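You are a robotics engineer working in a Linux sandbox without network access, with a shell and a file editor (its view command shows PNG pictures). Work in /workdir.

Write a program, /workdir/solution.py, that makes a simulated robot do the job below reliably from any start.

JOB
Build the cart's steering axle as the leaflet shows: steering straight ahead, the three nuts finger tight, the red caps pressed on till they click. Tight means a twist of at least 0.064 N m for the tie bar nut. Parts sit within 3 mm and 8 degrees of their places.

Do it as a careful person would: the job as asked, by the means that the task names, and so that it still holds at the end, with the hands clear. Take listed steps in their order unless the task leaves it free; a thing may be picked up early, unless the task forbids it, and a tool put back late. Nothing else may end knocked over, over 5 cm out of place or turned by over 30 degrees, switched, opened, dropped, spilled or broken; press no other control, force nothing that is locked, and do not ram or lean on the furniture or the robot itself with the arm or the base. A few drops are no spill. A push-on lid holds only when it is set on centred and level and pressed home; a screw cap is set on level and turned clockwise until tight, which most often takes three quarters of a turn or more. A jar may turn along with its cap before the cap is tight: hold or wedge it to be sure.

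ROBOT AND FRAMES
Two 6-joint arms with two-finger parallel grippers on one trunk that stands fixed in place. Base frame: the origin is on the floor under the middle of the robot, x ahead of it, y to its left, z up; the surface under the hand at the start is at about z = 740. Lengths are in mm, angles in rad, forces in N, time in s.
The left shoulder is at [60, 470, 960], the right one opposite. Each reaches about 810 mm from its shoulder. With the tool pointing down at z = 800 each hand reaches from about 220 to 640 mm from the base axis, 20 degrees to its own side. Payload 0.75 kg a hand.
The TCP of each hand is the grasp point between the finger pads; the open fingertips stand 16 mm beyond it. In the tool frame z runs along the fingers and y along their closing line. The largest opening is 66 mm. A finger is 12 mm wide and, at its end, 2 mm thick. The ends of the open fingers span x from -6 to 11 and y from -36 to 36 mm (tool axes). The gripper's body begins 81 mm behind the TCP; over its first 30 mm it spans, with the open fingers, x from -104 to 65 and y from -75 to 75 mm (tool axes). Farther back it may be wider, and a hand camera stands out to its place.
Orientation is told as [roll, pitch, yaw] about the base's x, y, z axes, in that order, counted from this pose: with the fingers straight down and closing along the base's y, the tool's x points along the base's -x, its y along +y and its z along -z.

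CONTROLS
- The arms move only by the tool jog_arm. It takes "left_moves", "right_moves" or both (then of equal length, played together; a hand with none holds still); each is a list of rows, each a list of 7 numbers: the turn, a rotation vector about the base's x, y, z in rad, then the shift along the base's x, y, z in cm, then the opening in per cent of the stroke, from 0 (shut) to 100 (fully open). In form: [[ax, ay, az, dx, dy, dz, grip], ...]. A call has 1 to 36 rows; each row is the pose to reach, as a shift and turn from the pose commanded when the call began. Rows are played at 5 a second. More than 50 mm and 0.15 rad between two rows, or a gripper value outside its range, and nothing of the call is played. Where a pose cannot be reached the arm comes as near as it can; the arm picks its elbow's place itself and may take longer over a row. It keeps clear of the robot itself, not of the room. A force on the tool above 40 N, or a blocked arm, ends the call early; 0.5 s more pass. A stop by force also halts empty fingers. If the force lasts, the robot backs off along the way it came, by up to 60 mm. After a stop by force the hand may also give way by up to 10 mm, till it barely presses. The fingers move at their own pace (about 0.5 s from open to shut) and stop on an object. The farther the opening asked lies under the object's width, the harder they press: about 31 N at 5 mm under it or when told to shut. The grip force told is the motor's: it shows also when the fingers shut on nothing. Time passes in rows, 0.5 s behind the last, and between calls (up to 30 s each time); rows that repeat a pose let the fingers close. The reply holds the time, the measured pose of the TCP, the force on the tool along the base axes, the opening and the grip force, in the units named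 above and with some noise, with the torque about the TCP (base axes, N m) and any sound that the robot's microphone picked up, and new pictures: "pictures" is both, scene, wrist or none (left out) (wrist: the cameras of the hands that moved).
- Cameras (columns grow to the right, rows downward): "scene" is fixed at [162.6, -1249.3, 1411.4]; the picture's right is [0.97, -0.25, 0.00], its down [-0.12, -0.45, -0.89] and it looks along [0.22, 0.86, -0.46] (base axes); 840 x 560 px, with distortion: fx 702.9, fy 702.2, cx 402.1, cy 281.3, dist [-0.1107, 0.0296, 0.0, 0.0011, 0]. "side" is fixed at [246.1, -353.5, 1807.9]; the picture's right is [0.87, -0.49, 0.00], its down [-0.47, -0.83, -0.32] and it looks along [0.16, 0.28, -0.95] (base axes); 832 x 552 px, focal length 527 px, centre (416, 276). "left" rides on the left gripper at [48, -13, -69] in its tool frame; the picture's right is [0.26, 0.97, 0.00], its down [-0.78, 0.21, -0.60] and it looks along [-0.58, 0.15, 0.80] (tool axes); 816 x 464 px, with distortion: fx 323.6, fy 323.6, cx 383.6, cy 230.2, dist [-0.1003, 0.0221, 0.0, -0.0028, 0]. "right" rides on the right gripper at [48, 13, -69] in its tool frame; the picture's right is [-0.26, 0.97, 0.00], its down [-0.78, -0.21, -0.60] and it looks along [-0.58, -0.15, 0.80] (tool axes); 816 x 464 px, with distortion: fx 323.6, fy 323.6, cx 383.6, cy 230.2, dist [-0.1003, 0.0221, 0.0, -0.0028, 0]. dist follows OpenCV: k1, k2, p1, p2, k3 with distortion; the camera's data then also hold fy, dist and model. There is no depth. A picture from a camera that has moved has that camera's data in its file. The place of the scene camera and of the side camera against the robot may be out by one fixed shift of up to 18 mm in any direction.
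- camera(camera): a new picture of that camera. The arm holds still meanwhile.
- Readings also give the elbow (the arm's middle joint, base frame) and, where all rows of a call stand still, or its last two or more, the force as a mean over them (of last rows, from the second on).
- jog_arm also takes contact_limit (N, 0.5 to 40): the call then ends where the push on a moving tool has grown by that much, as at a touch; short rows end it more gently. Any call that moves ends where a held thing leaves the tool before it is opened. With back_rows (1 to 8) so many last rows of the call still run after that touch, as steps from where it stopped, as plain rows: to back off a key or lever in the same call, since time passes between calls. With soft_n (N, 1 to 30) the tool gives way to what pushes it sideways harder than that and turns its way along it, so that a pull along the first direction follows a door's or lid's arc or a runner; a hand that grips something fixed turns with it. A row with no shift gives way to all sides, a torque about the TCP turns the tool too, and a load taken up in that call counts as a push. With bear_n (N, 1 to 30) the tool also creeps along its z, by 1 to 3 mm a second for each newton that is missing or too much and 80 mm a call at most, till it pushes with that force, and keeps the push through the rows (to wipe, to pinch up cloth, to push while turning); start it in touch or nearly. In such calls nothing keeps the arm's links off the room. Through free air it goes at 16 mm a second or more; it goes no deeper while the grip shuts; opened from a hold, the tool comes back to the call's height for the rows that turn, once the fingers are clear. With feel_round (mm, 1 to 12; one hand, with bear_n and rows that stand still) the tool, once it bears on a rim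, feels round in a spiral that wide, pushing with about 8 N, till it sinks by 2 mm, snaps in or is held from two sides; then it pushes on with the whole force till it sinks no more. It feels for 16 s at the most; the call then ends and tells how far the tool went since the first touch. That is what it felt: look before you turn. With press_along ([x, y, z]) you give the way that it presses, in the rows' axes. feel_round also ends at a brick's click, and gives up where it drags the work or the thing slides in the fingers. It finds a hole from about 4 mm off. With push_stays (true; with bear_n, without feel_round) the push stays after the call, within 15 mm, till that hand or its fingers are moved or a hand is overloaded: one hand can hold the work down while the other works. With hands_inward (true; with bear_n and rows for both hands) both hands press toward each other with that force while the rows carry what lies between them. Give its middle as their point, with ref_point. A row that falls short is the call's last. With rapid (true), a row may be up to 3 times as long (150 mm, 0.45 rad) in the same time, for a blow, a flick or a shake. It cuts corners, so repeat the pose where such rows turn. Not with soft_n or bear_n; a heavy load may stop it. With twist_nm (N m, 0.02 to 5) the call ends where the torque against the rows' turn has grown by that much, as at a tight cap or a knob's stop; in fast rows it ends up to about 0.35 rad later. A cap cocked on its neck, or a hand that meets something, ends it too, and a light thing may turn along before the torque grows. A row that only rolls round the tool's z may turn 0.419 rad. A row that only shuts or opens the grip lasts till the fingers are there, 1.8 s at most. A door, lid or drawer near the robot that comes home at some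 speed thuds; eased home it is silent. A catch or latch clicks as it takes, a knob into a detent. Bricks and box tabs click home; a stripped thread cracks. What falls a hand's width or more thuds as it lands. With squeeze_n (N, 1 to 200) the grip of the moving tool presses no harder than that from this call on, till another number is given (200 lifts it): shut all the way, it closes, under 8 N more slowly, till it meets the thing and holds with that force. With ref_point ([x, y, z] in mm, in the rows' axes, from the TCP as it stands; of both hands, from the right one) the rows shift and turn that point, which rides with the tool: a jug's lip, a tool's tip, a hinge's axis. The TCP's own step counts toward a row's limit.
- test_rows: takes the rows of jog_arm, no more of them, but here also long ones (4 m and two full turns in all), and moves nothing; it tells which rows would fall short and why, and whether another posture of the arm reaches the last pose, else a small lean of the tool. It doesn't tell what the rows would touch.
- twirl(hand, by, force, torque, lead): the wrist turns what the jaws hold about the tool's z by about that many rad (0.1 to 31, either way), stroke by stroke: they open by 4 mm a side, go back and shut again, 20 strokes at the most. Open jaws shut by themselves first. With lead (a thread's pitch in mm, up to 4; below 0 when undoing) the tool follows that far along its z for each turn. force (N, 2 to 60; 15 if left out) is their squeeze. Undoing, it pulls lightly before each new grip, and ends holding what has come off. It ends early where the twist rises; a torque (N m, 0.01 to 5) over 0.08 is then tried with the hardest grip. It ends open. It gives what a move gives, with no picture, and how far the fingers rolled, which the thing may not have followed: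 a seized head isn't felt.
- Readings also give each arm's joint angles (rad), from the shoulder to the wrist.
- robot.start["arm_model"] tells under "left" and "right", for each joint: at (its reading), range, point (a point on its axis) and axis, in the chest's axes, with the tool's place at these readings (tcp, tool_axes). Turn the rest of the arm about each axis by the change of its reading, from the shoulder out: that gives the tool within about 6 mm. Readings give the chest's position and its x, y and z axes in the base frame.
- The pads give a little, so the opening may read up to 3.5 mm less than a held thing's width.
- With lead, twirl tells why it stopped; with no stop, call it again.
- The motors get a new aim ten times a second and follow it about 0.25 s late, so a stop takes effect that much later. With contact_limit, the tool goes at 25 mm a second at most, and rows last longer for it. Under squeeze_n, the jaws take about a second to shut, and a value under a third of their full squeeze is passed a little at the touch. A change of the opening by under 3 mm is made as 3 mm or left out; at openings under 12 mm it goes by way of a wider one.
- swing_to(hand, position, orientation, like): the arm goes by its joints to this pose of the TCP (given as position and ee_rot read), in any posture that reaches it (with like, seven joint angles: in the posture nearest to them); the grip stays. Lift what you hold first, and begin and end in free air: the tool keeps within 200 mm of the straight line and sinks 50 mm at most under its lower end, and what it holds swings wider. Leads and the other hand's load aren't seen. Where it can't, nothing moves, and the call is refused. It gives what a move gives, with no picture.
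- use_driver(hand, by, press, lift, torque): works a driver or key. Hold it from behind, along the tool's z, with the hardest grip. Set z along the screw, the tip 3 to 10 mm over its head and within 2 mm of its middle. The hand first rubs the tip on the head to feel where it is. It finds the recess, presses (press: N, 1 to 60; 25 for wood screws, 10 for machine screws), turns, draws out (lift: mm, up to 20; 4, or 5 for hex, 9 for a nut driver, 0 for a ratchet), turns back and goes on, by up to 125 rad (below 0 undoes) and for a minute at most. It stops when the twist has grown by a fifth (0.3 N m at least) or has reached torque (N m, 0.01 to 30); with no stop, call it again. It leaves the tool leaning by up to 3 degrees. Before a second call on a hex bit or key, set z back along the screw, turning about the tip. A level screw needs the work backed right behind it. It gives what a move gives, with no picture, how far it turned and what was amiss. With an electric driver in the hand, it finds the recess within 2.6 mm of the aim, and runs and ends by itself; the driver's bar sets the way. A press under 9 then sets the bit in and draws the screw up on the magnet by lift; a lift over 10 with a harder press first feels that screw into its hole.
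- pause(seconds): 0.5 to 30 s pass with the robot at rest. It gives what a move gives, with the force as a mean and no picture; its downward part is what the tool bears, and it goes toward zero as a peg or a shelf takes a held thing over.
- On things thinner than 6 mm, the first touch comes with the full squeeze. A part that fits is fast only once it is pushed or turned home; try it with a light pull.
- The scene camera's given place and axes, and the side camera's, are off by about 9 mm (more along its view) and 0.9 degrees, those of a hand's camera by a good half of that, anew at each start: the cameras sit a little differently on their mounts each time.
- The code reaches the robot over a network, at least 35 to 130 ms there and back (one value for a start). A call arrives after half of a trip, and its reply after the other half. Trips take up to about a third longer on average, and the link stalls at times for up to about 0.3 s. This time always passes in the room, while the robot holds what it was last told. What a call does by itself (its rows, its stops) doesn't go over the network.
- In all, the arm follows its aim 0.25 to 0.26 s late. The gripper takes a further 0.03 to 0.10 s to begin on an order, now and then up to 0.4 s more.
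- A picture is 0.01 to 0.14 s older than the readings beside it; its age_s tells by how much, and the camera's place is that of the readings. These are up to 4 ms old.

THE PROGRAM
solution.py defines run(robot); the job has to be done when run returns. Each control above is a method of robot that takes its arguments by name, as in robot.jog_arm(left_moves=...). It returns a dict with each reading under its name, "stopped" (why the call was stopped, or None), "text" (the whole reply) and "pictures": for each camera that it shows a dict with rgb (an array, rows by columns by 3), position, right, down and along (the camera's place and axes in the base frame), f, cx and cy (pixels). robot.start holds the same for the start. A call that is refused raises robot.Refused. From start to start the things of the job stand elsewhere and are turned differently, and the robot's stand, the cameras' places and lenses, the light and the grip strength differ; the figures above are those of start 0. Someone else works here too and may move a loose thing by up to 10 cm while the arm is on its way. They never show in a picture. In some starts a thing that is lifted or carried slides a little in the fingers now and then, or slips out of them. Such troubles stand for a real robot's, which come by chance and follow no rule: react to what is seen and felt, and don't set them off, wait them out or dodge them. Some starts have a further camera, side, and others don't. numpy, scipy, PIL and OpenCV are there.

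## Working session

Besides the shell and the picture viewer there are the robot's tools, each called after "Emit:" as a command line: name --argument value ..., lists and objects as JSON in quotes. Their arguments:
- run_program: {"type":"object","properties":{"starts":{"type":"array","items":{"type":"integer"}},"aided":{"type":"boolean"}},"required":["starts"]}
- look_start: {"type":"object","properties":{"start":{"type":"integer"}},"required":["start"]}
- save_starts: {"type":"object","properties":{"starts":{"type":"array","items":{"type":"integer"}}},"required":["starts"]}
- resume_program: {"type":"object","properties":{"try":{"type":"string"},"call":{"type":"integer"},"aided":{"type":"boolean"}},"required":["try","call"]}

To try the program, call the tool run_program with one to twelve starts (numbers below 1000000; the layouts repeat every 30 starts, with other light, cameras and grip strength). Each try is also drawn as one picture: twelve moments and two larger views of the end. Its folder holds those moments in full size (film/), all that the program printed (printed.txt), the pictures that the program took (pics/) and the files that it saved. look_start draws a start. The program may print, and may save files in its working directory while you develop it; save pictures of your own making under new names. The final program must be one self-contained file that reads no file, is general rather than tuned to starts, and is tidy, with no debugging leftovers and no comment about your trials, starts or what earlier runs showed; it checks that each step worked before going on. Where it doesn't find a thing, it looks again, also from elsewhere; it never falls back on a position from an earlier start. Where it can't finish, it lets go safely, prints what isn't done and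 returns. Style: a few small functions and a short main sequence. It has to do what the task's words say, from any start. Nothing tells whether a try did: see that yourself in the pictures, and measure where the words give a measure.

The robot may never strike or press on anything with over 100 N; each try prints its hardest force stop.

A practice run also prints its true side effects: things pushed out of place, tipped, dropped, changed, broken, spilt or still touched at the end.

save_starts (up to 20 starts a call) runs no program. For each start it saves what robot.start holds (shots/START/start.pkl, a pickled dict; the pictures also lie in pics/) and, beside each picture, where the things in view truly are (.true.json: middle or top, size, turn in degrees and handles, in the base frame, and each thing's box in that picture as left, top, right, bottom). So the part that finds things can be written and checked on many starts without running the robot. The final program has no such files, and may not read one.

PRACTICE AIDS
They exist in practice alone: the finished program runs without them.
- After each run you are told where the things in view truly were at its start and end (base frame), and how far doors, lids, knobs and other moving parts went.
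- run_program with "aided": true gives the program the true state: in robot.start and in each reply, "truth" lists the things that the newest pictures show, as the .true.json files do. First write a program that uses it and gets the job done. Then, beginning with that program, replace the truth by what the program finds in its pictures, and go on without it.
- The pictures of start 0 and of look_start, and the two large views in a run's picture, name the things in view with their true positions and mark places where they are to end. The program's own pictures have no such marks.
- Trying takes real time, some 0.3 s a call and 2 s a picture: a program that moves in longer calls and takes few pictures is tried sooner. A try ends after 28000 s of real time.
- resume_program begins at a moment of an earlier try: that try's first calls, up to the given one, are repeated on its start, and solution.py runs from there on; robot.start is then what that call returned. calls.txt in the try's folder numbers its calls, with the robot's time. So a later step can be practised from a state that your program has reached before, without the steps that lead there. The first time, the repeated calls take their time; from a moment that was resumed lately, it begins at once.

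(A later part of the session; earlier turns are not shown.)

```bash
cd /workdir && cat src/f_finding.py src/g_moving.py
```

```text
# ---------------------------------------------------------------- finding the parts

class Part:
    def __init__(self, kind, T):
        self.kind, self.pose, self.seat = kind, T, None

    @property
    def middle(self):
        return carry(self.pose, self.kind.middle)

    @property
    def tilt(self):
        return angle_between(self.pose[:3, 2], Z)


def disc(radius):
    return cv2.getStructuringElement(cv2.MORPH_ELLIPSE, (2 * max(1, round(radius)) + 1,) * 2)


class Relief:
    """The height of a scene over a grid."""
    CELL, CORNER, SHAPE = 1.5, np.array([-260.0, -760.0]), (500, 1014)

    def __init__(self, scene, base=None):
        self.heights = np.full(self.SHAPE, TABLE_TOP, 'f4') if base is None else base.heights.copy()
        self.grown = {0: self.heights}
        for solids, T in scene:
            for solid in solids:
                cells = self.cells(carry(T, solid.corners))
                region = tuple(slice(low, high + 1) for low, high in zip(cells.min(1), cells.max(1)))
                ground = np.mgrid[region].reshape(2, -1).T * self.CELL + self.CORNER
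                eye = np.r_[ground.mean(0), 1e5]
                rays = unit(np.c_[ground, np.zeros(len(ground))] - eye)
                tops = eye[2] + rays[:, 2] * cast(eye, rays, [([solid], T)])[0]
                self.heights[region] = np.maximum(self.heights[region], tops.reshape(self.heights[region].shape))

    def cells(self, points):
        cells = ((points[..., :2] - self.CORNER) / self.CELL).round().astype(int)
        return np.moveaxis(cells.clip(0, np.array(self.SHAPE) - 1), -1, 0)

    def under(self, points, margin=0):
        """The greatest height within a margin of each point."""
        if margin not in self.grown:
            self.grown[margin] = cv2.dilate(self.heights, disc(margin / self.CELL))
        return self.grown[margin][tuple(self.cells(points))]

    def clearance(self, points, margin=0):
        return (points[..., 2] - self.under(points, margin)).min(-1)


JIG_RELIEF = Relief([(JIG[1:], np.eye(4))])


class Patch:
    """The piece of a picture round a place, as evidence for colours: 1 for, -1 against, 0 if explained or hidden."""
    SIZE = 101

    def __init__(self, view, middle, radius, scene):
        self.eye, self.distance, self.scale = view.eye, norm(middle - view.eye), (self.SIZE - 1) / 2 / radius
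        self.axes = righting(view.eye - middle)
        grid = (np.mgrid[:self.SIZE, :self.SIZE].reshape(2, -1).T - self.SIZE // 2) / self.scale
        points = middle + grid @ self.axes[:2]
        far, met = cast(view.eye, unit(points - view.eye), scene + view.fingers)
        self.far, self.met = (a.reshape(self.SIZE, -1) for a in (far, met))
        pixels = view.pixels(points).reshape(self.SIZE, -1, 2)
        self.inside = view.inside(pixels) & (norm(view.flat(points), axis=1) < 1.8).reshape(self.SIZE, -1)
        self.stretch = norm(points - view.eye, axis=1).reshape(self.SIZE, -1) / self.distance
        self.channels, self.images = view.colours(pixels), {}
        wood = max(WOOD_COLOURS, key=lambda wood: (self.met == wood).sum())
        around = self.channels[:, (self.met == wood) & self.inside & (self.channels[0] > 50)]
        if around.shape[1] > 2000:
            gains = np.median(around[0] / np.maximum(around, 1), 1) * WOOD_COLOURS[wood] / WOOD_COLOURS[wood][0]
            self.channels *= gains.clip(0.85, 1.2)[:, None, None]

    def evidence(self, colour):
        if colour not in self.images:
            image = TESTS[colour](*self.channels).clip(-1, 1)
            alike = np.isin(self.met, [colour, 'paper', 'hand', 'mirror', ''] + LOOKALIKES.get(colour, []))
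            image = np.where(cv2.dilate(alike.astype('u1'), disc(1.5 * self.scale)), image.clip(None, 0), image)
            closed = cv2.morphologyEx((image > 0).astype('u1'), cv2.MORPH_CLOSE, disc(self.scale * (6 if colour == 'brass' else 1)))
            image = np.where(ndimage.binary_fill_holes(closed), image.clip(0.7), image)
            self.images[colour] = cv2.GaussianBlur(image.astype('f4'), (0, 0), 0.8)
        return self.images[colour]

    def project(self, points):
        """The cells that points fall on, and whether they can be seen."""
        local = (points - self.eye) @ self.axes.T
        cells = (local[..., :2] * (self.distance * self.scale / (-local[..., 2:]).clip(1)) + self.SIZE / 2).astype(int)
        within = ((cells >= 0) & (cells < self.SIZE)).all(-1)
        cells = tuple(np.moveaxis(cells.clip(0, self.SIZE - 1), -1, 0))
        return cells, within & self.inside[cells] & (self.far[cells] > self.stretch[cells] * -local[..., 2] - 8)

    def vote(self, colour, points, areas):
        """The evidence over the area that each set of surface patches covers, and that area."""
        cells, seen = self.project(points)
        covered = (areas @ self.axes[2]).clip(0)
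        if colour in ('white', 'rim'):
            covered *= (unit(areas)[..., 2] * 2 + (0.7 if colour == 'white' else -0.3)).clip(0, 1)
        return (self.evidence(colour)[cells] * seen * covered).sum(-1), (covered * np.where(seen, 1, 0.3)).sum(-1)


def agreement(kind, poses, patches):
    """For each pose, the area over which the pictures agree with a part's colours less that where they do not, and its area."""
    total = np.zeros((2, len(poses)))
    for colour, points, areas in kind.marks:
        points, areas = carry(poses, points), areas @ np.swapaxes(poses[:, :3, :3], 1, 2)
        total += np.sum([patch.vote(colour, points, areas) for patch in patches], 0)
    return total


def posed(kind, middles, rotations):
    return pose(middles - rotations @ kind.middle, rotations)


def rested(kind, poses, relief):
    return shifted(poses, -relief.clearance(carry(poses, kind.skin))[..., None] * Z)


def search(kind, guess, spread, tilts, patches, relief):
    """The pose near a guessed middle, at rest with about one of these tilts, that agrees best with the pictures."""
    random, count = np.random.default_rng(0), 500 if kind.turns > 1 else 2500
    first, last = random.uniform(-np.pi, np.pi, (2, count)) * (0.07 if kind is LEAFLET else 1)
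    rotations = Rotation.from_euler('ZYZ', np.c_[first, random.choice(tilts, count), last]).as_matrix()
    poses = rested(kind, posed(kind, guess + random.normal(0, spread / 2, (count, 3)), rotations), relief)
    shift, angle, free = spread / 3, 0.35, Z if len(tilts) == 1 else 1
    for _ in range(9):
        overlap, area = agreement(kind, poses, patches)
        afloat = abs(relief.clearance(carry(poses, kind.skin)))
        best = poses[np.argsort(0.025 * afloat.clip(0, 8) * area.mean() - overlap)[:20]]
        shift, angle, children = shift * 0.7, angle * 0.72, best[(random.random(200) ** 2 * 20).astype(int)]
        middles = carry(children, [kind.middle])[:, 0] + random.normal(0, shift, (200, 3)) * (1, 1, 0.5)
        children = posed(kind, middles, turn(random.normal(0, angle, (200, 3)) * free) @ children[:, :3, :3])
        floating = 0 if len(tilts) == 1 else 80
        poses = np.concatenate([best, children[:floating], rested(kind, children[floating:], relief)])
    return best[0]


def fit_edges(bodies, views, scene, spread, reaches):
    """Fits the values that place some bodies to their edges. Gives the values and the share of the edges that fits."""
    values = np.zeros(len(spread))
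    for reach in reaches:
        placed = bodies(values)
        edges = [(view, rank, view.edges(*body, scene + placed, reach)) for view in views for rank, body in enumerate(placed)]

        def misses(values):
            placed = bodies(values)
            return np.concatenate([view.misses(found, placed[rank][1]) for view, rank, found in edges])
        values = solve(misses, values, 0, np.maximum(spread, 1e-4), max(reach / 3, 0.6), 5)[0]
    return values, np.exp(-misses(values) ** 2).sum() / max(sum(len(found[0]) for *_, found in edges), 12)


def refine(kind, T, views, scene, spread, reaches, frame=None):
    """Fits a part's pose, free by a spread of shifts and turns in a frame. Gives it and the share of its edges that fits."""
    frame = pose(carry(T, kind.middle)) if frame is None else frame
    own = inverse(frame) @ T
    change, share = fit_edges(lambda six: [(kind.solids, frame @ nudge(six) @ own)], views, scene, spread, reaches)
    return frame @ nudge(change) @ own, share


def flipped(kind, T):
    return T @ pose(Z * kind.height, turn(X * np.pi))


def hollowness(T, views):
    """How much darker the middle of a cap's lower face looks than its rim, in the views that show that face."""
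    values = []
    for view in views:
        if unit(T[:3, 3] - view.eye) @ T[:3, 2] > 0.25:
            rings = np.array([np.c_[circle(0, 0, radius), np.zeros(32)] for radius in (4.5, 8.6)])
            inner, outer = view.colours(view.pixels(carry(T, rings)))[0]
            values.append(1 - np.percentile(inner, 25) / max(np.median(outer), 1))
    return values


def right_way_round(kind, T, views):
    """Settles which end of a round part is which."""
    other = flipped(kind, T)
    if kind is CAP:
        votes = [value - 0.2 for value in hollowness(T, views)] + [0.2 - value for value in hollowness(other, views)]
        return T if sum(votes) >= 0 else other
    return other if kind.even and T[2, 2] < 0 else T


def squared(kind, T):
    """The same pose of a round part with its y axis level, or of the tie bar with its ends as they are fitted."""
    if kind is TIE_BAR:
        return T @ pose(rotation=turn(Z * np.pi * (T[0, 0] < 0)))
    return T @ pose(rotation=turn(Z * np.arctan2(T[2, 1], T[2, 0] + 1e-6))) if kind.turns > 6 else T


def propped(kind, T, relief):
    """Whether there is something that a part at this pose could lean on."""
    points = carry(T, kind.skin)
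    return relief.under(points, 3).max() - relief.under(points).min() > 2 and kind is not TIE_BAR


def locate(kind, guess, spread, views, scene, relief):
    """A part's pose near a guessed middle, how well it agrees with the pictures (up to 1) and how much of them it explains."""
    patches, found = [Patch(view, guess, kind.radius + 1.5 * spread, scene) for view in views], []
    for tilts in kind.rests + [kind.slants]:
        level = len(tilts) == 1
        T = search(kind, guess, spread, tilts, patches, relief)
        spreads = [3, 3, 0.4, 0, 0, 0.3] if level else [3, 3, 1.5] + [3 / kind.radius] * 3
        T, share = refine(kind, T, views, scene, spreads, (5, 3, 2) if kind.turns > 1 else (12, 6, 3, 2))
        overlap, area = agreement(kind, T[None], patches)[:, 0]
        if level or propped(kind, T, relief):
            found.append((T, overlap / max(area, 1), max(overlap, 0) * (share + 0.3) * (1.1 if level else 1)))
        if found[0][1] < -0.3:
            break
    T, score, merit = max(found, key=lambda entry: entry[2])
    return squared(kind, right_way_round(kind, T, views)), score, merit


def sightings(colour, height, views, scene):
    """The places, most telling first, where the pictures show a colour that the scene does not explain."""
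    heat = np.zeros(np.array(Relief.SHAPE) // 4 + 1)
    flat = np.mgrid[-1.5:1.6:0.008, -0.8:0.8:0.008].transpose(1, 2, 0)
    for view in views:
        pixels = view.distort(flat)
        shown = flat[(TESTS[colour](*view.colours(pixels)) > 0.3) & view.inside(pixels)]
        rays = view.rays(shown)
        far, keep = cast(view.eye, rays, scene + view.fingers)[0], True
        for aside in circle(0, 0, 0.01, 4):
            keep &= np.isin(cast(view.eye, view.rays(shown + aside), scene + view.fingers)[1], ['board', 'table']) & (far < 480)
        points = view.eye + rays[keep] * (far[keep] + height / rays[keep, 2])[:, None]
        own = np.zeros_like(heat)
        np.add.at(own, tuple(JIG_RELIEF.cells(points) // 4), (far[keep] * 0.008) ** 2)
        heat += np.sqrt(ndimage.gaussian_filter(own, 4 if colour == 'black' else 1.2))
    peaks = np.argwhere((heat == ndimage.maximum_filter(heat, 5)) & (heat > 1))
    places = (peaks[np.argsort(-heat[tuple(peaks.T)])] * 4 + 1.5) * Relief.CELL + Relief.CORNER
    places = places[(places[:, 0] > -186) & (abs(places[:, 1] + 40) < 600)]
    return np.c_[places, JIG_RELIEF.under(places) + height]


def best_views(views, place, scene, count):
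    """The nearest views that show a place, from different sides."""
    def shows(view):
        around = place + 10 * np.array([Z, X, -X, Y, -Y])
        far = cast(view.eye, unit(around + 6 * Z - view.eye), scene + view.fingers)[0]
        return view.inside(view.pixels(around), 5).all() and (far > norm(place - view.eye) - 30).sum() >= 4
    left, chosen = [view for view in views if shows(view)], []
    while left and len(chosen) < count:
        chosen.append(min(left, key=lambda view: norm(view.eye - place) + sum(
            300 * max(0, 0.5 - angle_between(view.eye - place, other.eye - place)) for other in chosen)))
        left.remove(chosen[-1])
    return chosen


class Bench:
    """The jig and the parts that have been found."""
    WANTED = [(TIE_BAR, 1), (YOKE, 1), (LEFT_KNUCKLE, 1), (RIGHT_KNUCKLE, 1), (DRAWBAR_PIN, 1), (CAP, 3), (SPACER, 3),
              (WASHER, 3), (COLLAR, 3), (NUT, 3)]

    def __init__(self, arms):
        self.arms, self.views, self.beam, self.lost = arms, [], Part(BEAM, np.eye(4)), np.zeros(3)
        self.parts = [Part(LEAFLET, pose((205, -80, 0)))]

    def of(self, kind):
        return [part for part in self.parts if part.kind is kind]

    def loose(self, kind):
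        return [part for part in self.of(kind) if not part.seat]

    def strike_off(self, part):
        self.parts.remove(part)
        self.lost = part.middle * (1, 1, 0)

    def scene(self, without=None):
        carried = [without] + [arm.load for arm in self.arms]
        return [(JIG, np.eye(4))] + [(part.kind.solids, part.pose) for part in self.parts if part not in carried]

    def relief(self, without=None):
        return Relief(self.scene(without)[1:], JIG_RELIEF)

    def missing(self):
        return [kind for kind, count in self.WANTED if len(self.of(kind)) < count]

    def swing(self, link, angle):
        """Notes a link's angle, and with that the places of what rides on it or is tied to it."""
        fitted, tied = [part for part in self.parts if part.seat], any(bar.seat for bar in self.of(TIE_BAR))
        for part in fitted:
            if part is link or (tied and link.kind in LINKS and part.kind in LINKS):
                part.pose = pose(part.pose[:3, 3], turn(Z * angle))
        for part in fitted:
            part.pose = pose(part.seat.pose[:3, 3], part.pose[:3, :3])

    def track(self, view, host, sweep=0.15):
        """Measures how a host has swung, if it is a link. Gives the shift by which this view sees the whole axle displaced."""
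        if host.kind in LINKS:
            swings = np.arange(-round(sweep / 0.03), round(sweep / 0.03) + 1) * 0.03
            poses = host.pose @ pose(rotation=turn(Z * swings[:, None]))
            others = [(JIG, np.eye(4))] + [(part.kind.solids, part.pose) for part in self.parts if part is not host]
            overlap, area = agreement(host.kind, poses, [Patch(view, host.pose[:3, 3], 100, others)])
            self.swing(host, yaw_of(poses[(overlap + 0.12 * area.mean() * (swings == 0)).argmax()]))
        angle = yaw_of(host.pose)

        def bodies(values):
            self.swing(host, angle + values[3])
            return [(part.kind.solids, shifted(part.pose, values[:3])) for part in [self.beam] + self.parts if part.seat or part is self.beam]
        scene = [(JIG[:1], np.eye(4))] + [(part.kind.solids, part.pose) for part in self.parts if not part.seat]
        values, share = fit_edges(bodies, [view], scene, [1, 1, 0.5, 0.05], (10, 5, 3, 2) if host.kind in LINKS else (5, 3, 2))
        self.swing(host, angle + values[3])
        say('track', host.kind.name, round(share, 2), values[:3], round(np.degrees(angle + values[3]), 1))  # dev
        event('track', host.kind, shifted(host.pose, values[:3]), [view], self.parts, self.parts.index(host) if host in self.parts else -1)  # dev
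        return values[:3]

    def identify(self, kinds, place, spread, views):
        """Adds the part of one of these kinds that the views show at a place, if any."""
        scene, relief = self.scene(), self.relief()
        views = best_views(views, place, scene, 3)
        if len(views) > 1:
            found = [(*locate(kind, place, spread, views, scene, relief), kind) for kind in kinds]
            T, score, _, kind = max(found, key=lambda entry: entry[2])
            if score > 0.3:
                self.parts.append(Part(kind, T))

    def take_stock(self, views, kinds):
        """Looks in these views for the parts that are missing."""
        for kind, places in ((TIE_BAR, [BAR_REST]), (WASHER, PEGS)):
            for place in places if kind in kinds and kind in self.missing() else []:
                self.identify([kind], place + kind.middle, 6, views)
        for kind in kinds:
            if kind in self.missing():
                height = 30 if kind is DRAWBAR_PIN else 5
                for place in sightings(kind.colour, height, views, self.scene())[:8]:
                    if kind in self.missing():
                        spread = 40 if kind.turns == 1 else 30 if kind is DRAWBAR_PIN else 12
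                        self.identify([rival for rival in self.missing() if rival.colour == kind.colour], place, spread, views)

    def find_leaflet(self):
        guess, scene = LEAFLET.middle + (240, -30, 0), self.scene()[:1]
        views = [best_views(self.views, np.array([225.0, y, 10.0]), scene, 2) for y in (-300, -150, 0, 150, 250)]
        patches = [Patch(view, guess * (1, 1, 0) - 70 * X, 400, scene) for view in dict.fromkeys(sum(views, []))]
        self.of(LEAFLET)[0].pose = search(LEAFLET, guess, 130, [0], patches, Relief([]))

# ---------------------------------------------------------------- moving about and looking

RAISE = np.array([0, -1.0, 0, 0, 1.0, 0])
PARKING = pose((250, 0, -10), DOWN)


class Trouble(Exception):
    """A step did not go as it should, and may be tried again."""


class Stuck(Exception):
    """The job cannot be finished."""


def travel(bench, arm, goal, picture=False):
    """Takes the tool to a pose, over everything that stands between, once the other arm is out of the way."""
    for other in bench.arms:
        if other is not arm and not other.parked:
            park(bench, other)
    hop(bench, arm, goal, picture)


def hop(bench, arm, goal, picture=False):
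    relief, points = bench.relief(arm.load), arm.hand_points()
    way = np.linspace(arm.q, arm.joints(goal), 30)
    for lift in np.arange(0, 0.5, 0.02):
        if relief.clearance(carry(arm.tool(way + lift * RAISE), points), 9).min() > 16:
            break
    if not arm.follow([way[0] + lift * RAISE, way[-1] + lift * RAISE, way[-1]] if lift else [way[-1]], picture=picture):
        raise Trouble(f'the {arm.hand} arm was stopped on its way')


def park(bench, arm):
    hop(bench, arm, shifted(PARKING, arm.shoulder))
    arm.parked = True


def look_at(bench, arm, place, distance, earlier=(), floor=45):
    """A picture of a place, with the hand turned otherwise than at the earlier tool poses."""
    bearing = np.arctan2(*(place - arm.shoulder)[1::-1])
    angles = np.mgrid[bearing:bearing + 1, -0.6:0.31:0.15, -1.6:1.61:0.2].reshape(3, -1).T
    rotations = np.tile(Rotation.from_euler('ZYZ', angles).as_matrix() @ DOWN, (4, 1, 1))
    sights, further = rotations @ unit(np.array([-0.25, 0.1 * arm.side, 0.96])), np.repeat([1, 1.15, 1.35, 1.7], len(angles))
    tools = pose(place - sights * (distance * further)[:, None] - rotations @ arm.mount[:3, 3], rotations)
    cost = 4 * further - 2 * -sights[:, 2] + 0.1 * norm(arm.joints(tools) - arm.q, axis=1)
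    for tool in earlier:
        apart = Rotation.from_matrix(rotations @ tool[:3, :3].T).magnitude()
        cost += np.exp(-apart / 0.5) + np.exp(-angle_between(sights, place - carry(tool, arm.mount[:3, 3])) / 0.3)
    clear = bench.relief(arm.load).clearance(carry(tools, arm.hand_points()), 18) > floor
    cost[~(clear & arm.reaches(tools))] = np.inf
    if np.isinf(cost.min()):
        raise Trouble(f'the {arm.hand} hand cannot look at {place.round()}')
    travel(bench, arm, tools[cost.argmin()], picture=True)
    return arm.look()


def find_jig(bench, arm):
    """Places the arm roughly against the jig. Gives a view of the beam and what was known of the arm's errors before."""
    views, found = [], []
    for x, y in ((0, 0), (0, 40), (-60, 0), (60, 0), (0, -80), (0, 100)):
        views.append(look_at(bench, arm, np.array([x, y * arm.side, 0.0]), 320, [view.tool for view in views], 70))
        found.append((*find_beam(views[-1]), views[-1]))
        score, beam_pose, view = max(found, key=lambda entry: entry[0])
        if score > 0.6 or (score > 0.45 and len(views) > 2):
            prior = arm.errors - np.r_[beam_pose[:3, 3], np.zeros(15)]
            arm.errors[:3] = carry(inverse(beam_pose), arm.shoulder)
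            arm.errors[3] -= yaw_of(beam_pose)
            return view, prior
    raise Stuck(f'the {arm.hand} camera does not find the beam')


def calibrate(bench, arm):
    """Learns the arm's errors from views of the jig, which then go on over this arm's half of the table."""
    view, prior = find_jig(bench, arm)
    views = [view]
    fit_errors(arm, views, prior, (20, 12, 7, 4))
    for x, y, distance in SURVEY:
        place = np.array([x, y * arm.side, 0.0])
        views.append(look_at(bench, arm, place, distance, [view.tool for view in views if view.aims_near(place)]))
        fit_errors(arm, views, prior, (20, 12, 7, 4) if len(views) < 5 else (10, 5))
    if np.median(fit_errors(arm, views, prior, (3, 2.5))) < 0.4:
        raise Stuck(f"the {arm.hand} camera's pictures do not fit the jig")
    bench.views += views


SURVEY = [(0, 60, 280), (0, 100, 240), (40, 40, 260), (0, 130, 180), (0, 85, 180), (130, 150, 260), (-90, 160, 240), (-90, 180, 240),
          (140, 260, 260), (150, 400, 280), (120, 420, 280), (-60, 400, 260), (-60, 380, 260)]
```

```bash
cd /workdir && cat src/h_planning.py src/i_actions.py
```

```text
# ---------------------------------------------------------------- planning grasps

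PAD = np.array([3.4, 0, 13.0])
LEANS = np.arange(-24, 24) * np.pi / 24
YAWS = turn(Z * np.arange(8)[:, None] * np.pi / 4)
HOVER, ROOM, PLAY = 40.0, 12.0, 7.0
SPOTS = [np.array([x, y, 0.0]) for x in (-100, -72, 75, 105) for y in range(-360, 361, 40)]


class Seat:
    """Where a part belongs on another, how far over that place it has to start, and how far over it it is let go."""

    def __init__(self, host, place, rise, drop=0):
        self.host, self.place, self.rise, self.drop = host, place, rise, drop

    @property
    def pose(self):
        return pose(carry(self.host.pose, self.place))


class Plan:
    """One carry: the hand, its poses at the grasp and at the release, the part's width and its pose at the release."""

    def __init__(self, cost, arm, tool, release, width, goal, final):
        self.cost, self.arm, self.tool, self.release = cost, arm, tool, release
        self.width, self.goal, self.final = width, goal, final


@functools.cache
def grasps(kind):
    """Tool poses in the part's frame for each grip and lean, with their widths and costs.

    A grip at no height is taken with the fingertips' lowest corners on the ground.
    """
    points, closings, widths, costs = (np.array(column, float) for column in zip(*kind.grips))
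    ahead = unit(np.cross(closings, -Z))
    rotations = np.stack([ahead, closings, np.cross(ahead, closings)], -1)[:, None] @ turn(Y * LEANS[:, None])
    low = 3 * (LEANS / 0.25).clip(-1, 1)
    corners = np.c_[PAD[0] - low, 0 * low, FINGERTIPS[0, 2] + (5 - abs(low)) * np.tan(abs(LEANS).clip(0, 1))]
    pads = np.where(points[:, None, 2:] > 0, PAD, corners)
    return pose(points[:, None] - (rotations @ pads[..., None])[..., 0], rotations), widths, costs[:, None] + np.minimum(2 * LEANS ** 2, 1)


def access(arm, kind, T, relief, rise, room):
    """For each grasp on a part at this pose, its cost and the tool's pose, at the best of the part's turns."""
    own, widths, _ = grasps(kind)
    spins = pose(rotation=turn(Z * np.arange(kind.turns)[:, None] * 2 * np.pi / kind.turns))
    tools = (T @ spins)[:, None, None] @ own
    costs = np.full(tools.shape[:3], np.inf)
    for grip, width in enumerate(widths):
        able = (tools[:, grip, :, 2, 2] < -0.55) & (abs(tools[:, grip, :, 2, 1]) < 0.45)
        if able.any():
            able[able] = arm.reaches(tools[:, grip][able]) & arm.reaches(shifted(tools[:, grip][able], Z * rise))
        if able.any():
            costs[:, grip][able] = hand_cost(arm, tools[:, grip][able], width + room, relief)
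    best = costs.argmin(0)
    return costs.min(0), np.take_along_axis(tools, best[None, ..., None, None], 0)[0]


def hand_cost(arm, tools, width, relief):
    """How awkward these poses are for an open hand: leaning, stretched out, twisted, close to things or with a flat view."""
    points, q = carry(tools, hand_points(width)), arm.joints(tools)
    body = points[:, :len(BODY_SKIN)]
    cost = 6 * (1 + tools[:, 2, 2]) + 6 * tools[:, 2, 1] ** 2 + 0.1 * q[:, 5] ** 2 + 0.3 * q[:, 3] ** 2 + 2 * (0.7 - q[:, 2]).clip(0)
    cost += 0.5 * (unit(PAD - arm.mount[:3, 3]) @ tools[:, 2, :3].T).clip(None, -0.2) ** -2 - 0.5
    cost += 1.0 * (relief.clearance(points, 4.5) < -1) + 1.0 * (relief.clearance(body, 9) < 10)
    return np.where((relief.clearance(points, 1.5) > -1) & (relief.clearance(body, 4.5) > 2), cost, np.inf)


def pair(arm, part, pick, put, slips=(0,), final=False):
    """The best plan with one grasp for both ends, or with leans that differ by a few steps for a tilted release."""
    _, widths, costs = grasps(part.kind)
    totals = np.array([pick[0] + costs + np.roll(put[0], -slip, 1) + 0.4 * slip ** 2 for slip in slips])
    slip, grip, lean = np.unravel_index(totals.argmin(), totals.shape)
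    tool, release = pick[1][grip, lean], put[1][grip, (lean + slips[slip]) % len(LEANS)]
    return Plan(totals.min(), arm, tool, release, widths[grip], release @ inverse(tool) @ part.pose, final)


def free_places(bench, part, seat, rotations):
    """The part's poses at free places on the board, those on its way to the seat first."""
    kind, relief = part.kind, bench.relief(part)
    spots = sorted(SPOTS, key=lambda spot: norm(spot - seat.pose[:3, 3]) + 0.6 * norm(spot - part.middle))
    poses = rested(kind, np.concatenate([posed(kind, spot, rotations) for spot in spots]), relief)
    points = carry(poses, kind.skin)
    return poses[(abs(relief.under(points, 18)) < 0.5).all(1) & (abs(relief.under(points)) < 0.5).all(1)]


def plan_carry(bench, part, seat, arms=None):
    """The best way to take a part to its seat, or else to a place on the board from which that is easier."""
    kind, around, relief = part.kind, bench.relief(), bench.relief(part)
    picks = {arm: access(arm, kind, part.pose, around, HOVER, ROOM) for arm in arms or bench.arms}
    puts = {arm: access(arm, kind, shifted(seat.pose, Z * seat.drop), relief, seat.rise + 10, PLAY) for arm in bench.arms}
    for costs, _ in puts.values():
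        costs += 300 * LEANS ** 2 * (kind is NUT)
    best = min((pair(arm, part, picks[arm], puts[arm], final=True) for arm in picks), key=lambda plan: plan.cost)
    if best.cost < 3.5 or kind is TIE_BAR:
        return best
    slips, good = range(-3, 4) if kind.turns > 1 else (0,), 0
    rotations = YAWS @ turn(Y * np.pi / 2) if part.tilt > 2.1 else YAWS[:1] if kind.turns > 6 else YAWS
    for stage in free_places(bench, part, seat, rotations)[:160]:
        there = {arm: access(arm, kind, stage, relief, HOVER, ROOM) for arm in bench.arms}
        over = {arm: access(arm, kind, shifted(stage, Z * seat.drop), relief, HOVER, ROOM) if seat.drop else there[arm] for arm in picks}
        plan = min((pair(arm, part, picks[arm], over[arm], slips) for arm in picks), key=lambda plan: plan.cost)
        onward = min(pair(arm, part, there[arm], puts[arm]).cost for arm in bench.arms)
        plan.cost += 2 + (onward if stage[2, 2] > 0.5 else min(onward, 20))
        best, good = min(best, plan, key=lambda plan: plan.cost), good + np.isfinite(plan.cost)
        if good > 12:
            break
    return best

# ---------------------------------------------------------------- picking up and putting down

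def examine(bench, part, views):
    """Takes a part's pose from fresh views, or strikes it off the bench if they do not show it."""
    T, score, _ = locate(part.kind, part.middle, 6 + part.kind.radius / 6, views, bench.scene(part), bench.relief(part))
    say('examine', part.kind.name, round(score, 2), carry(T, part.kind.middle), 'moved', carry(T, part.kind.middle) - part.middle, 'tilt', round(np.degrees(angle_between(T[:3, 2], Z))))  # dev
    event('examine', part.kind, T, views, bench.parts, bench.parts.index(part))  # dev
    if score < 0.35:
        bench.strike_off(part)
        raise Trouble(f'the {part.kind.name} is not where it was seen')
    part.pose = T


def feasible(plan, part):
    if np.isinf(plan.cost):
        raise Trouble(f'no hand can take the {part.kind.name}')
    return plan


def approach(bench, part, seat):
    """Looks at a part from two sides, ending over it. Gives the plan to carry it."""
    plan = feasible(plan_carry(bench, part, seat), part)
    arm, hover = plan.arm, shifted(plan.tool, Z * HOVER)
    views = [look_at(bench, arm, part.middle, 125 + 0.6 * part.kind.radius, [hover] * 2, 12)]
    arm.width = min(STROKE, plan.width + 30)
    travel(bench, arm, hover, picture=True)
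    examine(bench, part, views + [arm.look()])
    plan = feasible(plan_carry(bench, part, seat, [arm]), part)
    say('plan', arm.hand, round(plan.cost, 1), plan.final, plan.goal[:3, 3], 'tilt', round(np.degrees(angle_between(plan.tool[:3, 2], -Z))))  # dev
    return plan


def take_hold(bench, part, plan):
    """Comes down on a part and shuts the fingers, which centre it between them."""
    arm, hover = plan.arm, shifted(plan.tool, Z * HOVER)
    arm.width = plan.width + ROOM
    if norm(gap(arm.tool(), hover) * (1, 1, 1, 60, 60, 60)) > 15:
        travel(bench, arm, hover)
    arm.slide(shifted(plan.tool, Z * 18))
    arm.slide(shifted(plan.tool, Z * 8))
    arm.slide(plan.tool, touch=True)
    say('at grasp', gap(plan.tool, arm.tool()) * [1, 1, 1, 57, 57, 57])  # dev
    arm.trim(plan.tool, tolerance=1.8, tries=2)
    if bench.relief(part).clearance(carry(plan.tool, hand_points(arm.width))) < 0.5:
        arm.slide(shifted(plan.tool, -3 * Z), touch=True)
    arm.grip(0)
    say('gripped', gap(plan.tool, arm.tool()) * [1, 1, 1, 57, 57, 57], arm.opening, 'of', plan.width)  # dev
    arm.load, arm.held = part, inverse(arm.tool()) @ part.pose
    arm.held[1, 3] = (inverse(plan.tool) @ part.pose)[1, 3]


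def pick_up(bench, part, plan):
    take_hold(bench, part, plan)
    if not plan.arm.holds(plan.width):
        let_go(plan.arm, max(plan.width, plan.arm.opening), HOVER)
        raise Trouble(f'the fingers have missed the {part.kind.name}')
    plan.arm.slide(shifted(plan.tool, Z * HOVER), picture=True)
    check_hold(bench, plan.arm, plan.width)


def check_hold(bench, arm, width):
    """Makes sure that the part is in the hand, and measures how it lies there."""
    view, kind = arm.look(), arm.load.kind
    if not arm.holds(width):
        raise Trouble(f'the {kind.name} is not between the fingers')
    spread = [2, 0.3, 0.8, 0.01, 0.03, 0.02] if kind.turns > 1 else [2, 0.3, 1.5, 0.02, 0.06, 0.06]
    T, share = refine(kind, arm.carried, [view], bench.scene(), spread, (14, 8, 4, 2.5), arm.tool() @ pose(PAD))
    event('held', kind, T, [view], bench.parts, bench.parts.index(arm.load))  # dev
    held = inverse(arm.tool()) @ T
    say('in hand', round(share, 2), arm.opening, carry(held @ inverse(arm.held), PAD) - PAD, np.degrees(turn_of(held @ inverse(arm.held))))  # dev
    arm.held, arm.load.pose = held, T


def let_go(arm, width, rise):
    """Takes the load off the arm's springs, opens the fingers and lifts the hand for a picture."""
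    arm.slack = np.zeros(6)
    arm.follow([arm.q], touch=True)
    arm.load.pose, arm.load = arm.carried, None
    arm.grip(width + PLAY)
    arm.slide(shifted(arm.tool(), Z * rise), picture=True)


def lower(arm, goal, **options):
    """Moves the held part straight to a pose. Gives how far from it the part stays."""
    arm.slide(goal @ inverse(arm.held), **options)
    return arm.carried[:3, 3] - goal[:3, 3]


def set_down(bench, arm, goal, width):
    part, goal = arm.load, rested(arm.load.kind, goal, bench.relief())
    travel(bench, arm, shifted(goal, Z * 25) @ inverse(arm.held))
    lower(arm, shifted(goal, Z * 6))
    lower(arm, shifted(goal, -Z), touch=True)
    say('set down', gap(goal, arm.carried) * [1, 1, 1, 57, 57, 57])  # dev
    let_go(arm, width, HOVER)
    examine(bench, part, [arm.look()])


def seek(bench, kind):
    """Looks for a missing part, first round where the last one went missing and then over the whole table."""
    near = min(bench.arms, key=lambda arm: norm(bench.lost - arm.shoulder))
    sweep = [(arm, np.array([x, y * arm.side, 0.0]), 0.8 * distance) for arm in sorted(bench.arms, key=lambda arm: arm is not near)
             for x, y, distance in SURVEY[::-1]]
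    views = []
    for arm, place, distance in [(near, bench.lost, distance) for distance in (220, 220, 260, 150)] + sweep:
        views.append(look_at(bench, arm, place, distance, [view.tool for view in views if view.aims_near(place)], 25))
        if len(views) % 2 == 0:
            bench.take_stock(views[-6:], [kind])
        if bench.loose(kind):
            return
    raise Stuck(f'no {kind.name} is to be found')


def recover(bench, seat):
    """After trouble: lays down what a hand still holds, and strikes off what it has lost."""
    for arm in bench.arms:
        part = arm.load
        if part is not None:
            part.pose = arm.carried
            arm.slide(shifted(arm.tool(), Z * max(10, PIN_TOP + 15 - part.pose[2, 3])))
            if arm.opening > 8:
                lay_aside(bench, arm, seat)
            else:
                arm.load = None
                bench.strike_off(part)


def lay_aside(bench, arm, seat):
    part = arm.load
    poses = pose([BAR_REST]) if part.kind is TIE_BAR else free_places(bench, part, seat, YAWS @ part.pose[:3, :3])
    tools = shifted(poses, Z * 8) @ inverse(arm.held)
    costs = hand_cost(arm, tools, arm.opening + PLAY, bench.relief()).clip(0, 100)
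    costs += 1000 * ~(arm.reaches(shifted(tools, -8 * Z)) & arm.reaches(shifted(tools, Z * HOVER)))
    set_down(bench, arm, poses[costs.argmin()], arm.opening)


# ---------------------------------------------------------------- fitting parts

def likeliest(tried):
    """The offset from the sighted place at which a pin most likely is, given those at which it was not."""
    offsets = np.mgrid[-4:4.1:0.25, -4:4.1:0.25, 0:1].reshape(3, -1).T
    odds = np.exp(-(norm(offsets, axis=1) / 2.6) ** 2)
    for offset in tried:
        odds *= 1 - 0.7 * np.exp(-(norm((offsets - offset)[:, :2], axis=1) / 1.8) ** 2)
    return offsets[odds.argmax()]


def line_up(bench, plan, seat, aside):
    """Looks at the held part and its host, and holds it just over its pin. Gives its pose in the seat as the camera sees that."""
    arm = plan.arm
    lower(arm, pose(seat.pose[:3, 3] + aside + Z * (seat.rise + 8), plan.goal[:3, :3]), picture=True)
    check_hold(bench, arm, plan.width)
    shift = bench.track(arm.look(), seat.host)
    goal = pose(seat.pose[:3, 3] + shift, plan.goal[:3, :3])
    lower(arm, shifted(goal, aside + Z * (seat.rise + 3.5)))
    arm.trim(shifted(goal, aside + Z * (seat.rise + 3)), arm.held, 0.8)
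    say('lined up', aside[:2], gap(goal, arm.carried) * [1, 1, 1, 57, 57, 57])  # dev
    return goal


def thread(bench, plan, seat):
    """Starts the held part on its pin, trying round about while it sits on top. Gives its pose in the seat."""
    arm, tried = plan.arm, []
    travel(bench, arm, shifted(plan.goal, Z * (seat.rise + 20)) @ inverse(arm.held))
    for _ in range(12):
        aside = likeliest(tried)
        goal = line_up(bench, plan, seat, aside)
        off = aside + lower(arm, shifted(goal, aside + Z * (seat.rise - 8)), touch=True)
        say('threading', gap(goal, arm.carried) * [1, 1, 1, 57, 57, 57], 'rise', seat.rise, arm.reply[arm.hand + '_force'])  # dev
        if off[2] < 3.8 and norm(off[:2] - aside[:2]) < 4:
            return goal
        tried.append(off)
        arm.slide(shifted(arm.tool(), Z * 14))
    raise Trouble(f'the {arm.load.kind.name} does not go on its pin')


def slide_down(arm, goal):
    """Takes a part that is started on its pin down to its seat, pushing harder and rocking it where it binds."""
    stalls = 0
    while stalls < 6:
        start = arm.carried[2, 3] - goal[2, 3]
        if start < 2.5:
            return
        over, rock = max(start - 16, -2.5 - 2 * min(stalls, 3)), turn(Z * 1.9 * stalls) @ X * 0.025 * (stalls > 1)
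        left = over + lower(arm, pose(goal[:3, 3] + Z * over, turn(rock) @ goal[:3, :3]), touch=True)[2]
        say('down', stalls, gap(goal, arm.carried) * [1, 1, 1, 57, 57, 57], arm.reply[arm.hand + '_force'])  # dev
        stalls += left > start - 4
    raise Trouble(f'the {arm.load.kind.name} sticks on its pin')


def check_seat(bench, part, seat, view):
    """Makes sure that a part that was let go lies in its seat."""
    part.pose, part.seat = pose(seat.pose[:3, 3], righting(part.pose[:3, 2]) @ part.pose[:3, :3]), seat
    shift, scene = bench.track(view, part if part.kind in LINKS else seat.host), bench.scene(part)
    T, share = refine(part.kind, shifted(part.pose, shift), [view], scene, [0.5, 0.5, 4, 0.01, 0.01, 0.01], (12, 6, 3, 2), seat.pose)
    overlap, area = agreement(part.kind, T[None], [Patch(view, part.middle, part.kind.radius + 15, scene)])[:, 0]
    say('seat', part.kind.name, round(overlap / max(area, 1), 2), round(share, 2), T[:3, 3] - shift - seat.pose[:3, 3])  # dev
    event('seat', part.kind, T, [view], bench.parts, bench.parts.index(part))  # dev


def slide_on(bench, plan, seat):
    """Slides the held part down its pin or stud."""
    arm, part = plan.arm, plan.arm.load
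    slide_down(arm, shifted(thread(bench, plan, seat), Z * seat.drop))
    let_go(arm, plan.width, max(seat.rise + 10, HOVER))
    check_seat(bench, part, seat, arm.look())


def press_on(bench, plan, seat):
    """Sets a cap on its pin and presses it with the shut fingertips, ever harder, till it clicks."""
    arm, cap = plan.arm, plan.arm.load
    arm.clicked = False
    slide_on(bench, plan, seat)
    press_home(bench, arm, cap)


def press_home(bench, arm, cap):
    tips = carry(pose(rotation=arm.tool()[:3, :3]), FINGERTIPS)
    touching = pose(carry(cap.pose, Z * CAP.height) - np.average(tips, 0, np.exp(-2 * tips[:, 2])), arm.tool()[:3, :3])
    for forces in ((14, 22), (22, 29), (29, 30), (30, 30)):
        if arm.clicked:
            return
        arm.width = 0
        arm.slide(shifted(touching, Z * 12))
        arm.slide(shifted(touching, Z * 5))
        arm.trim(shifted(touching, Z * 4), tolerance=1.5)
        for force in forces:
            if not arm.clicked:
                arm.bear(force)
                say('bear', force, gap(touching, arm.tool()) * [1, 1, 1, 57, 57, 57], arm.reply[arm.hand + '_force'], arm.clicked)  # dev
        arm.rise(50)
        say('lifted', gap(touching, arm.tool()) * [1, 1, 1, 57, 57, 57], arm.lead * 1000)  # dev
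    if not arm.clicked:
        raise Stuck('a red cap does not click')


def plan_haul(bench, part, goal):
    handle, relief = Part(part.kind.handle, part.pose), bench.relief()
    return min((pair(arm, handle, *[access(arm, handle.kind, T, relief, HOVER, ROOM) for T in (part.pose, goal)])
                for arm in bench.arms), key=lambda plan: plan.cost)


def haul(bench, part, path, tolerance):
    """Takes a part by its handle and moves it along a path without lifting it. Gives a view of it."""
    plan = feasible(plan_haul(bench, part, path[-1]), part)
    arm, own = plan.arm, inverse(part.pose) @ plan.tool
    take_hold(bench, part, plan)
    arm.load = None
    arm.follow(arm.joints(path @ own))
    arm.trim(path[-1] @ own, tolerance=tolerance)
    say('hauled', arm.hand, gap(path[-1] @ own, arm.tool()) * [1, 1, 1, 57, 57, 57], arm.opening, arm.reply[arm.hand + '_force'])  # dev
    arm.grip(plan.width + ROOM)
    arm.slide(shifted(arm.tool(), Z * HOVER), picture=True)
    return arm.look()


def steer(bench, link, angle, tolerance):
    """Swings a link till it stands at an angle."""
    for _ in range(5):
        if abs(yaw_of(link.pose) - angle) < tolerance:
            return
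        swings = np.linspace(yaw_of(link.pose), angle, int(abs(yaw_of(link.pose) - angle) / 0.08) + 2)[1:]
        view = haul(bench, link, pose(link.pose[:3, 3], turn(Z * swings[:, None])), 0.4)
        bench.swing(link, angle)
        bench.track(view, link)
    raise Stuck(f'the {link.kind.name} cannot be steered')


def draw_near(bench, bar, seat):
    """Draws the tie bar along its rests, if that makes for a much better grip."""
    def cost(T):
        lying, bar.pose = bar.pose, T
        carrying, bar.pose = plan_carry(bench, bar, seat).cost, lying
        return carrying + (0 if T is lying else 2 + plan_haul(bench, bar, T).cost / 4)
    goal = min([bar.pose] + [pose(np.add(BAR_REST, (-10, 40 * arm.side, 0))) for arm in bench.arms], key=cost)
    if goal is not bar.pose:
        arm = plan_haul(bench, bar, goal).arm
        examine(bench, bar, [look_at(bench, arm, carry(bar.pose, Y * 70 * arm.side), 230)])
        haul(bench, bar, goal[None], 12)
        bar.pose = goal


def fit(bench, kind, seat, method=slide_on):
    """Fetches a part of this kind, by way of the board if need be, and fits it."""
    mark(bench, kind.name)  # dev
    part = None
    for _ in range(14):
        try:
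            recover(bench, seat)
            if not bench.loose(kind):
                seek(bench, kind)
            if part not in bench.loose(kind):
                part = min(bench.loose(kind), key=lambda part: plan_carry(bench, part, seat).cost)
            if kind is TIE_BAR:
                draw_near(bench, part, seat)
            plan = approach(bench, part, seat)
            pick_up(bench, part, plan)
            if plan.final:
                plan.goal = shifted(plan.goal, -Z * seat.drop)
                method(bench, plan, seat)
                return part
            set_down(bench, plan.arm, plan.release @ plan.arm.held, plan.width)
        except Trouble as trouble:
            print(f'Trying again: {trouble}.')
    raise Stuck(f'the {kind.name} could not be fitted')
```

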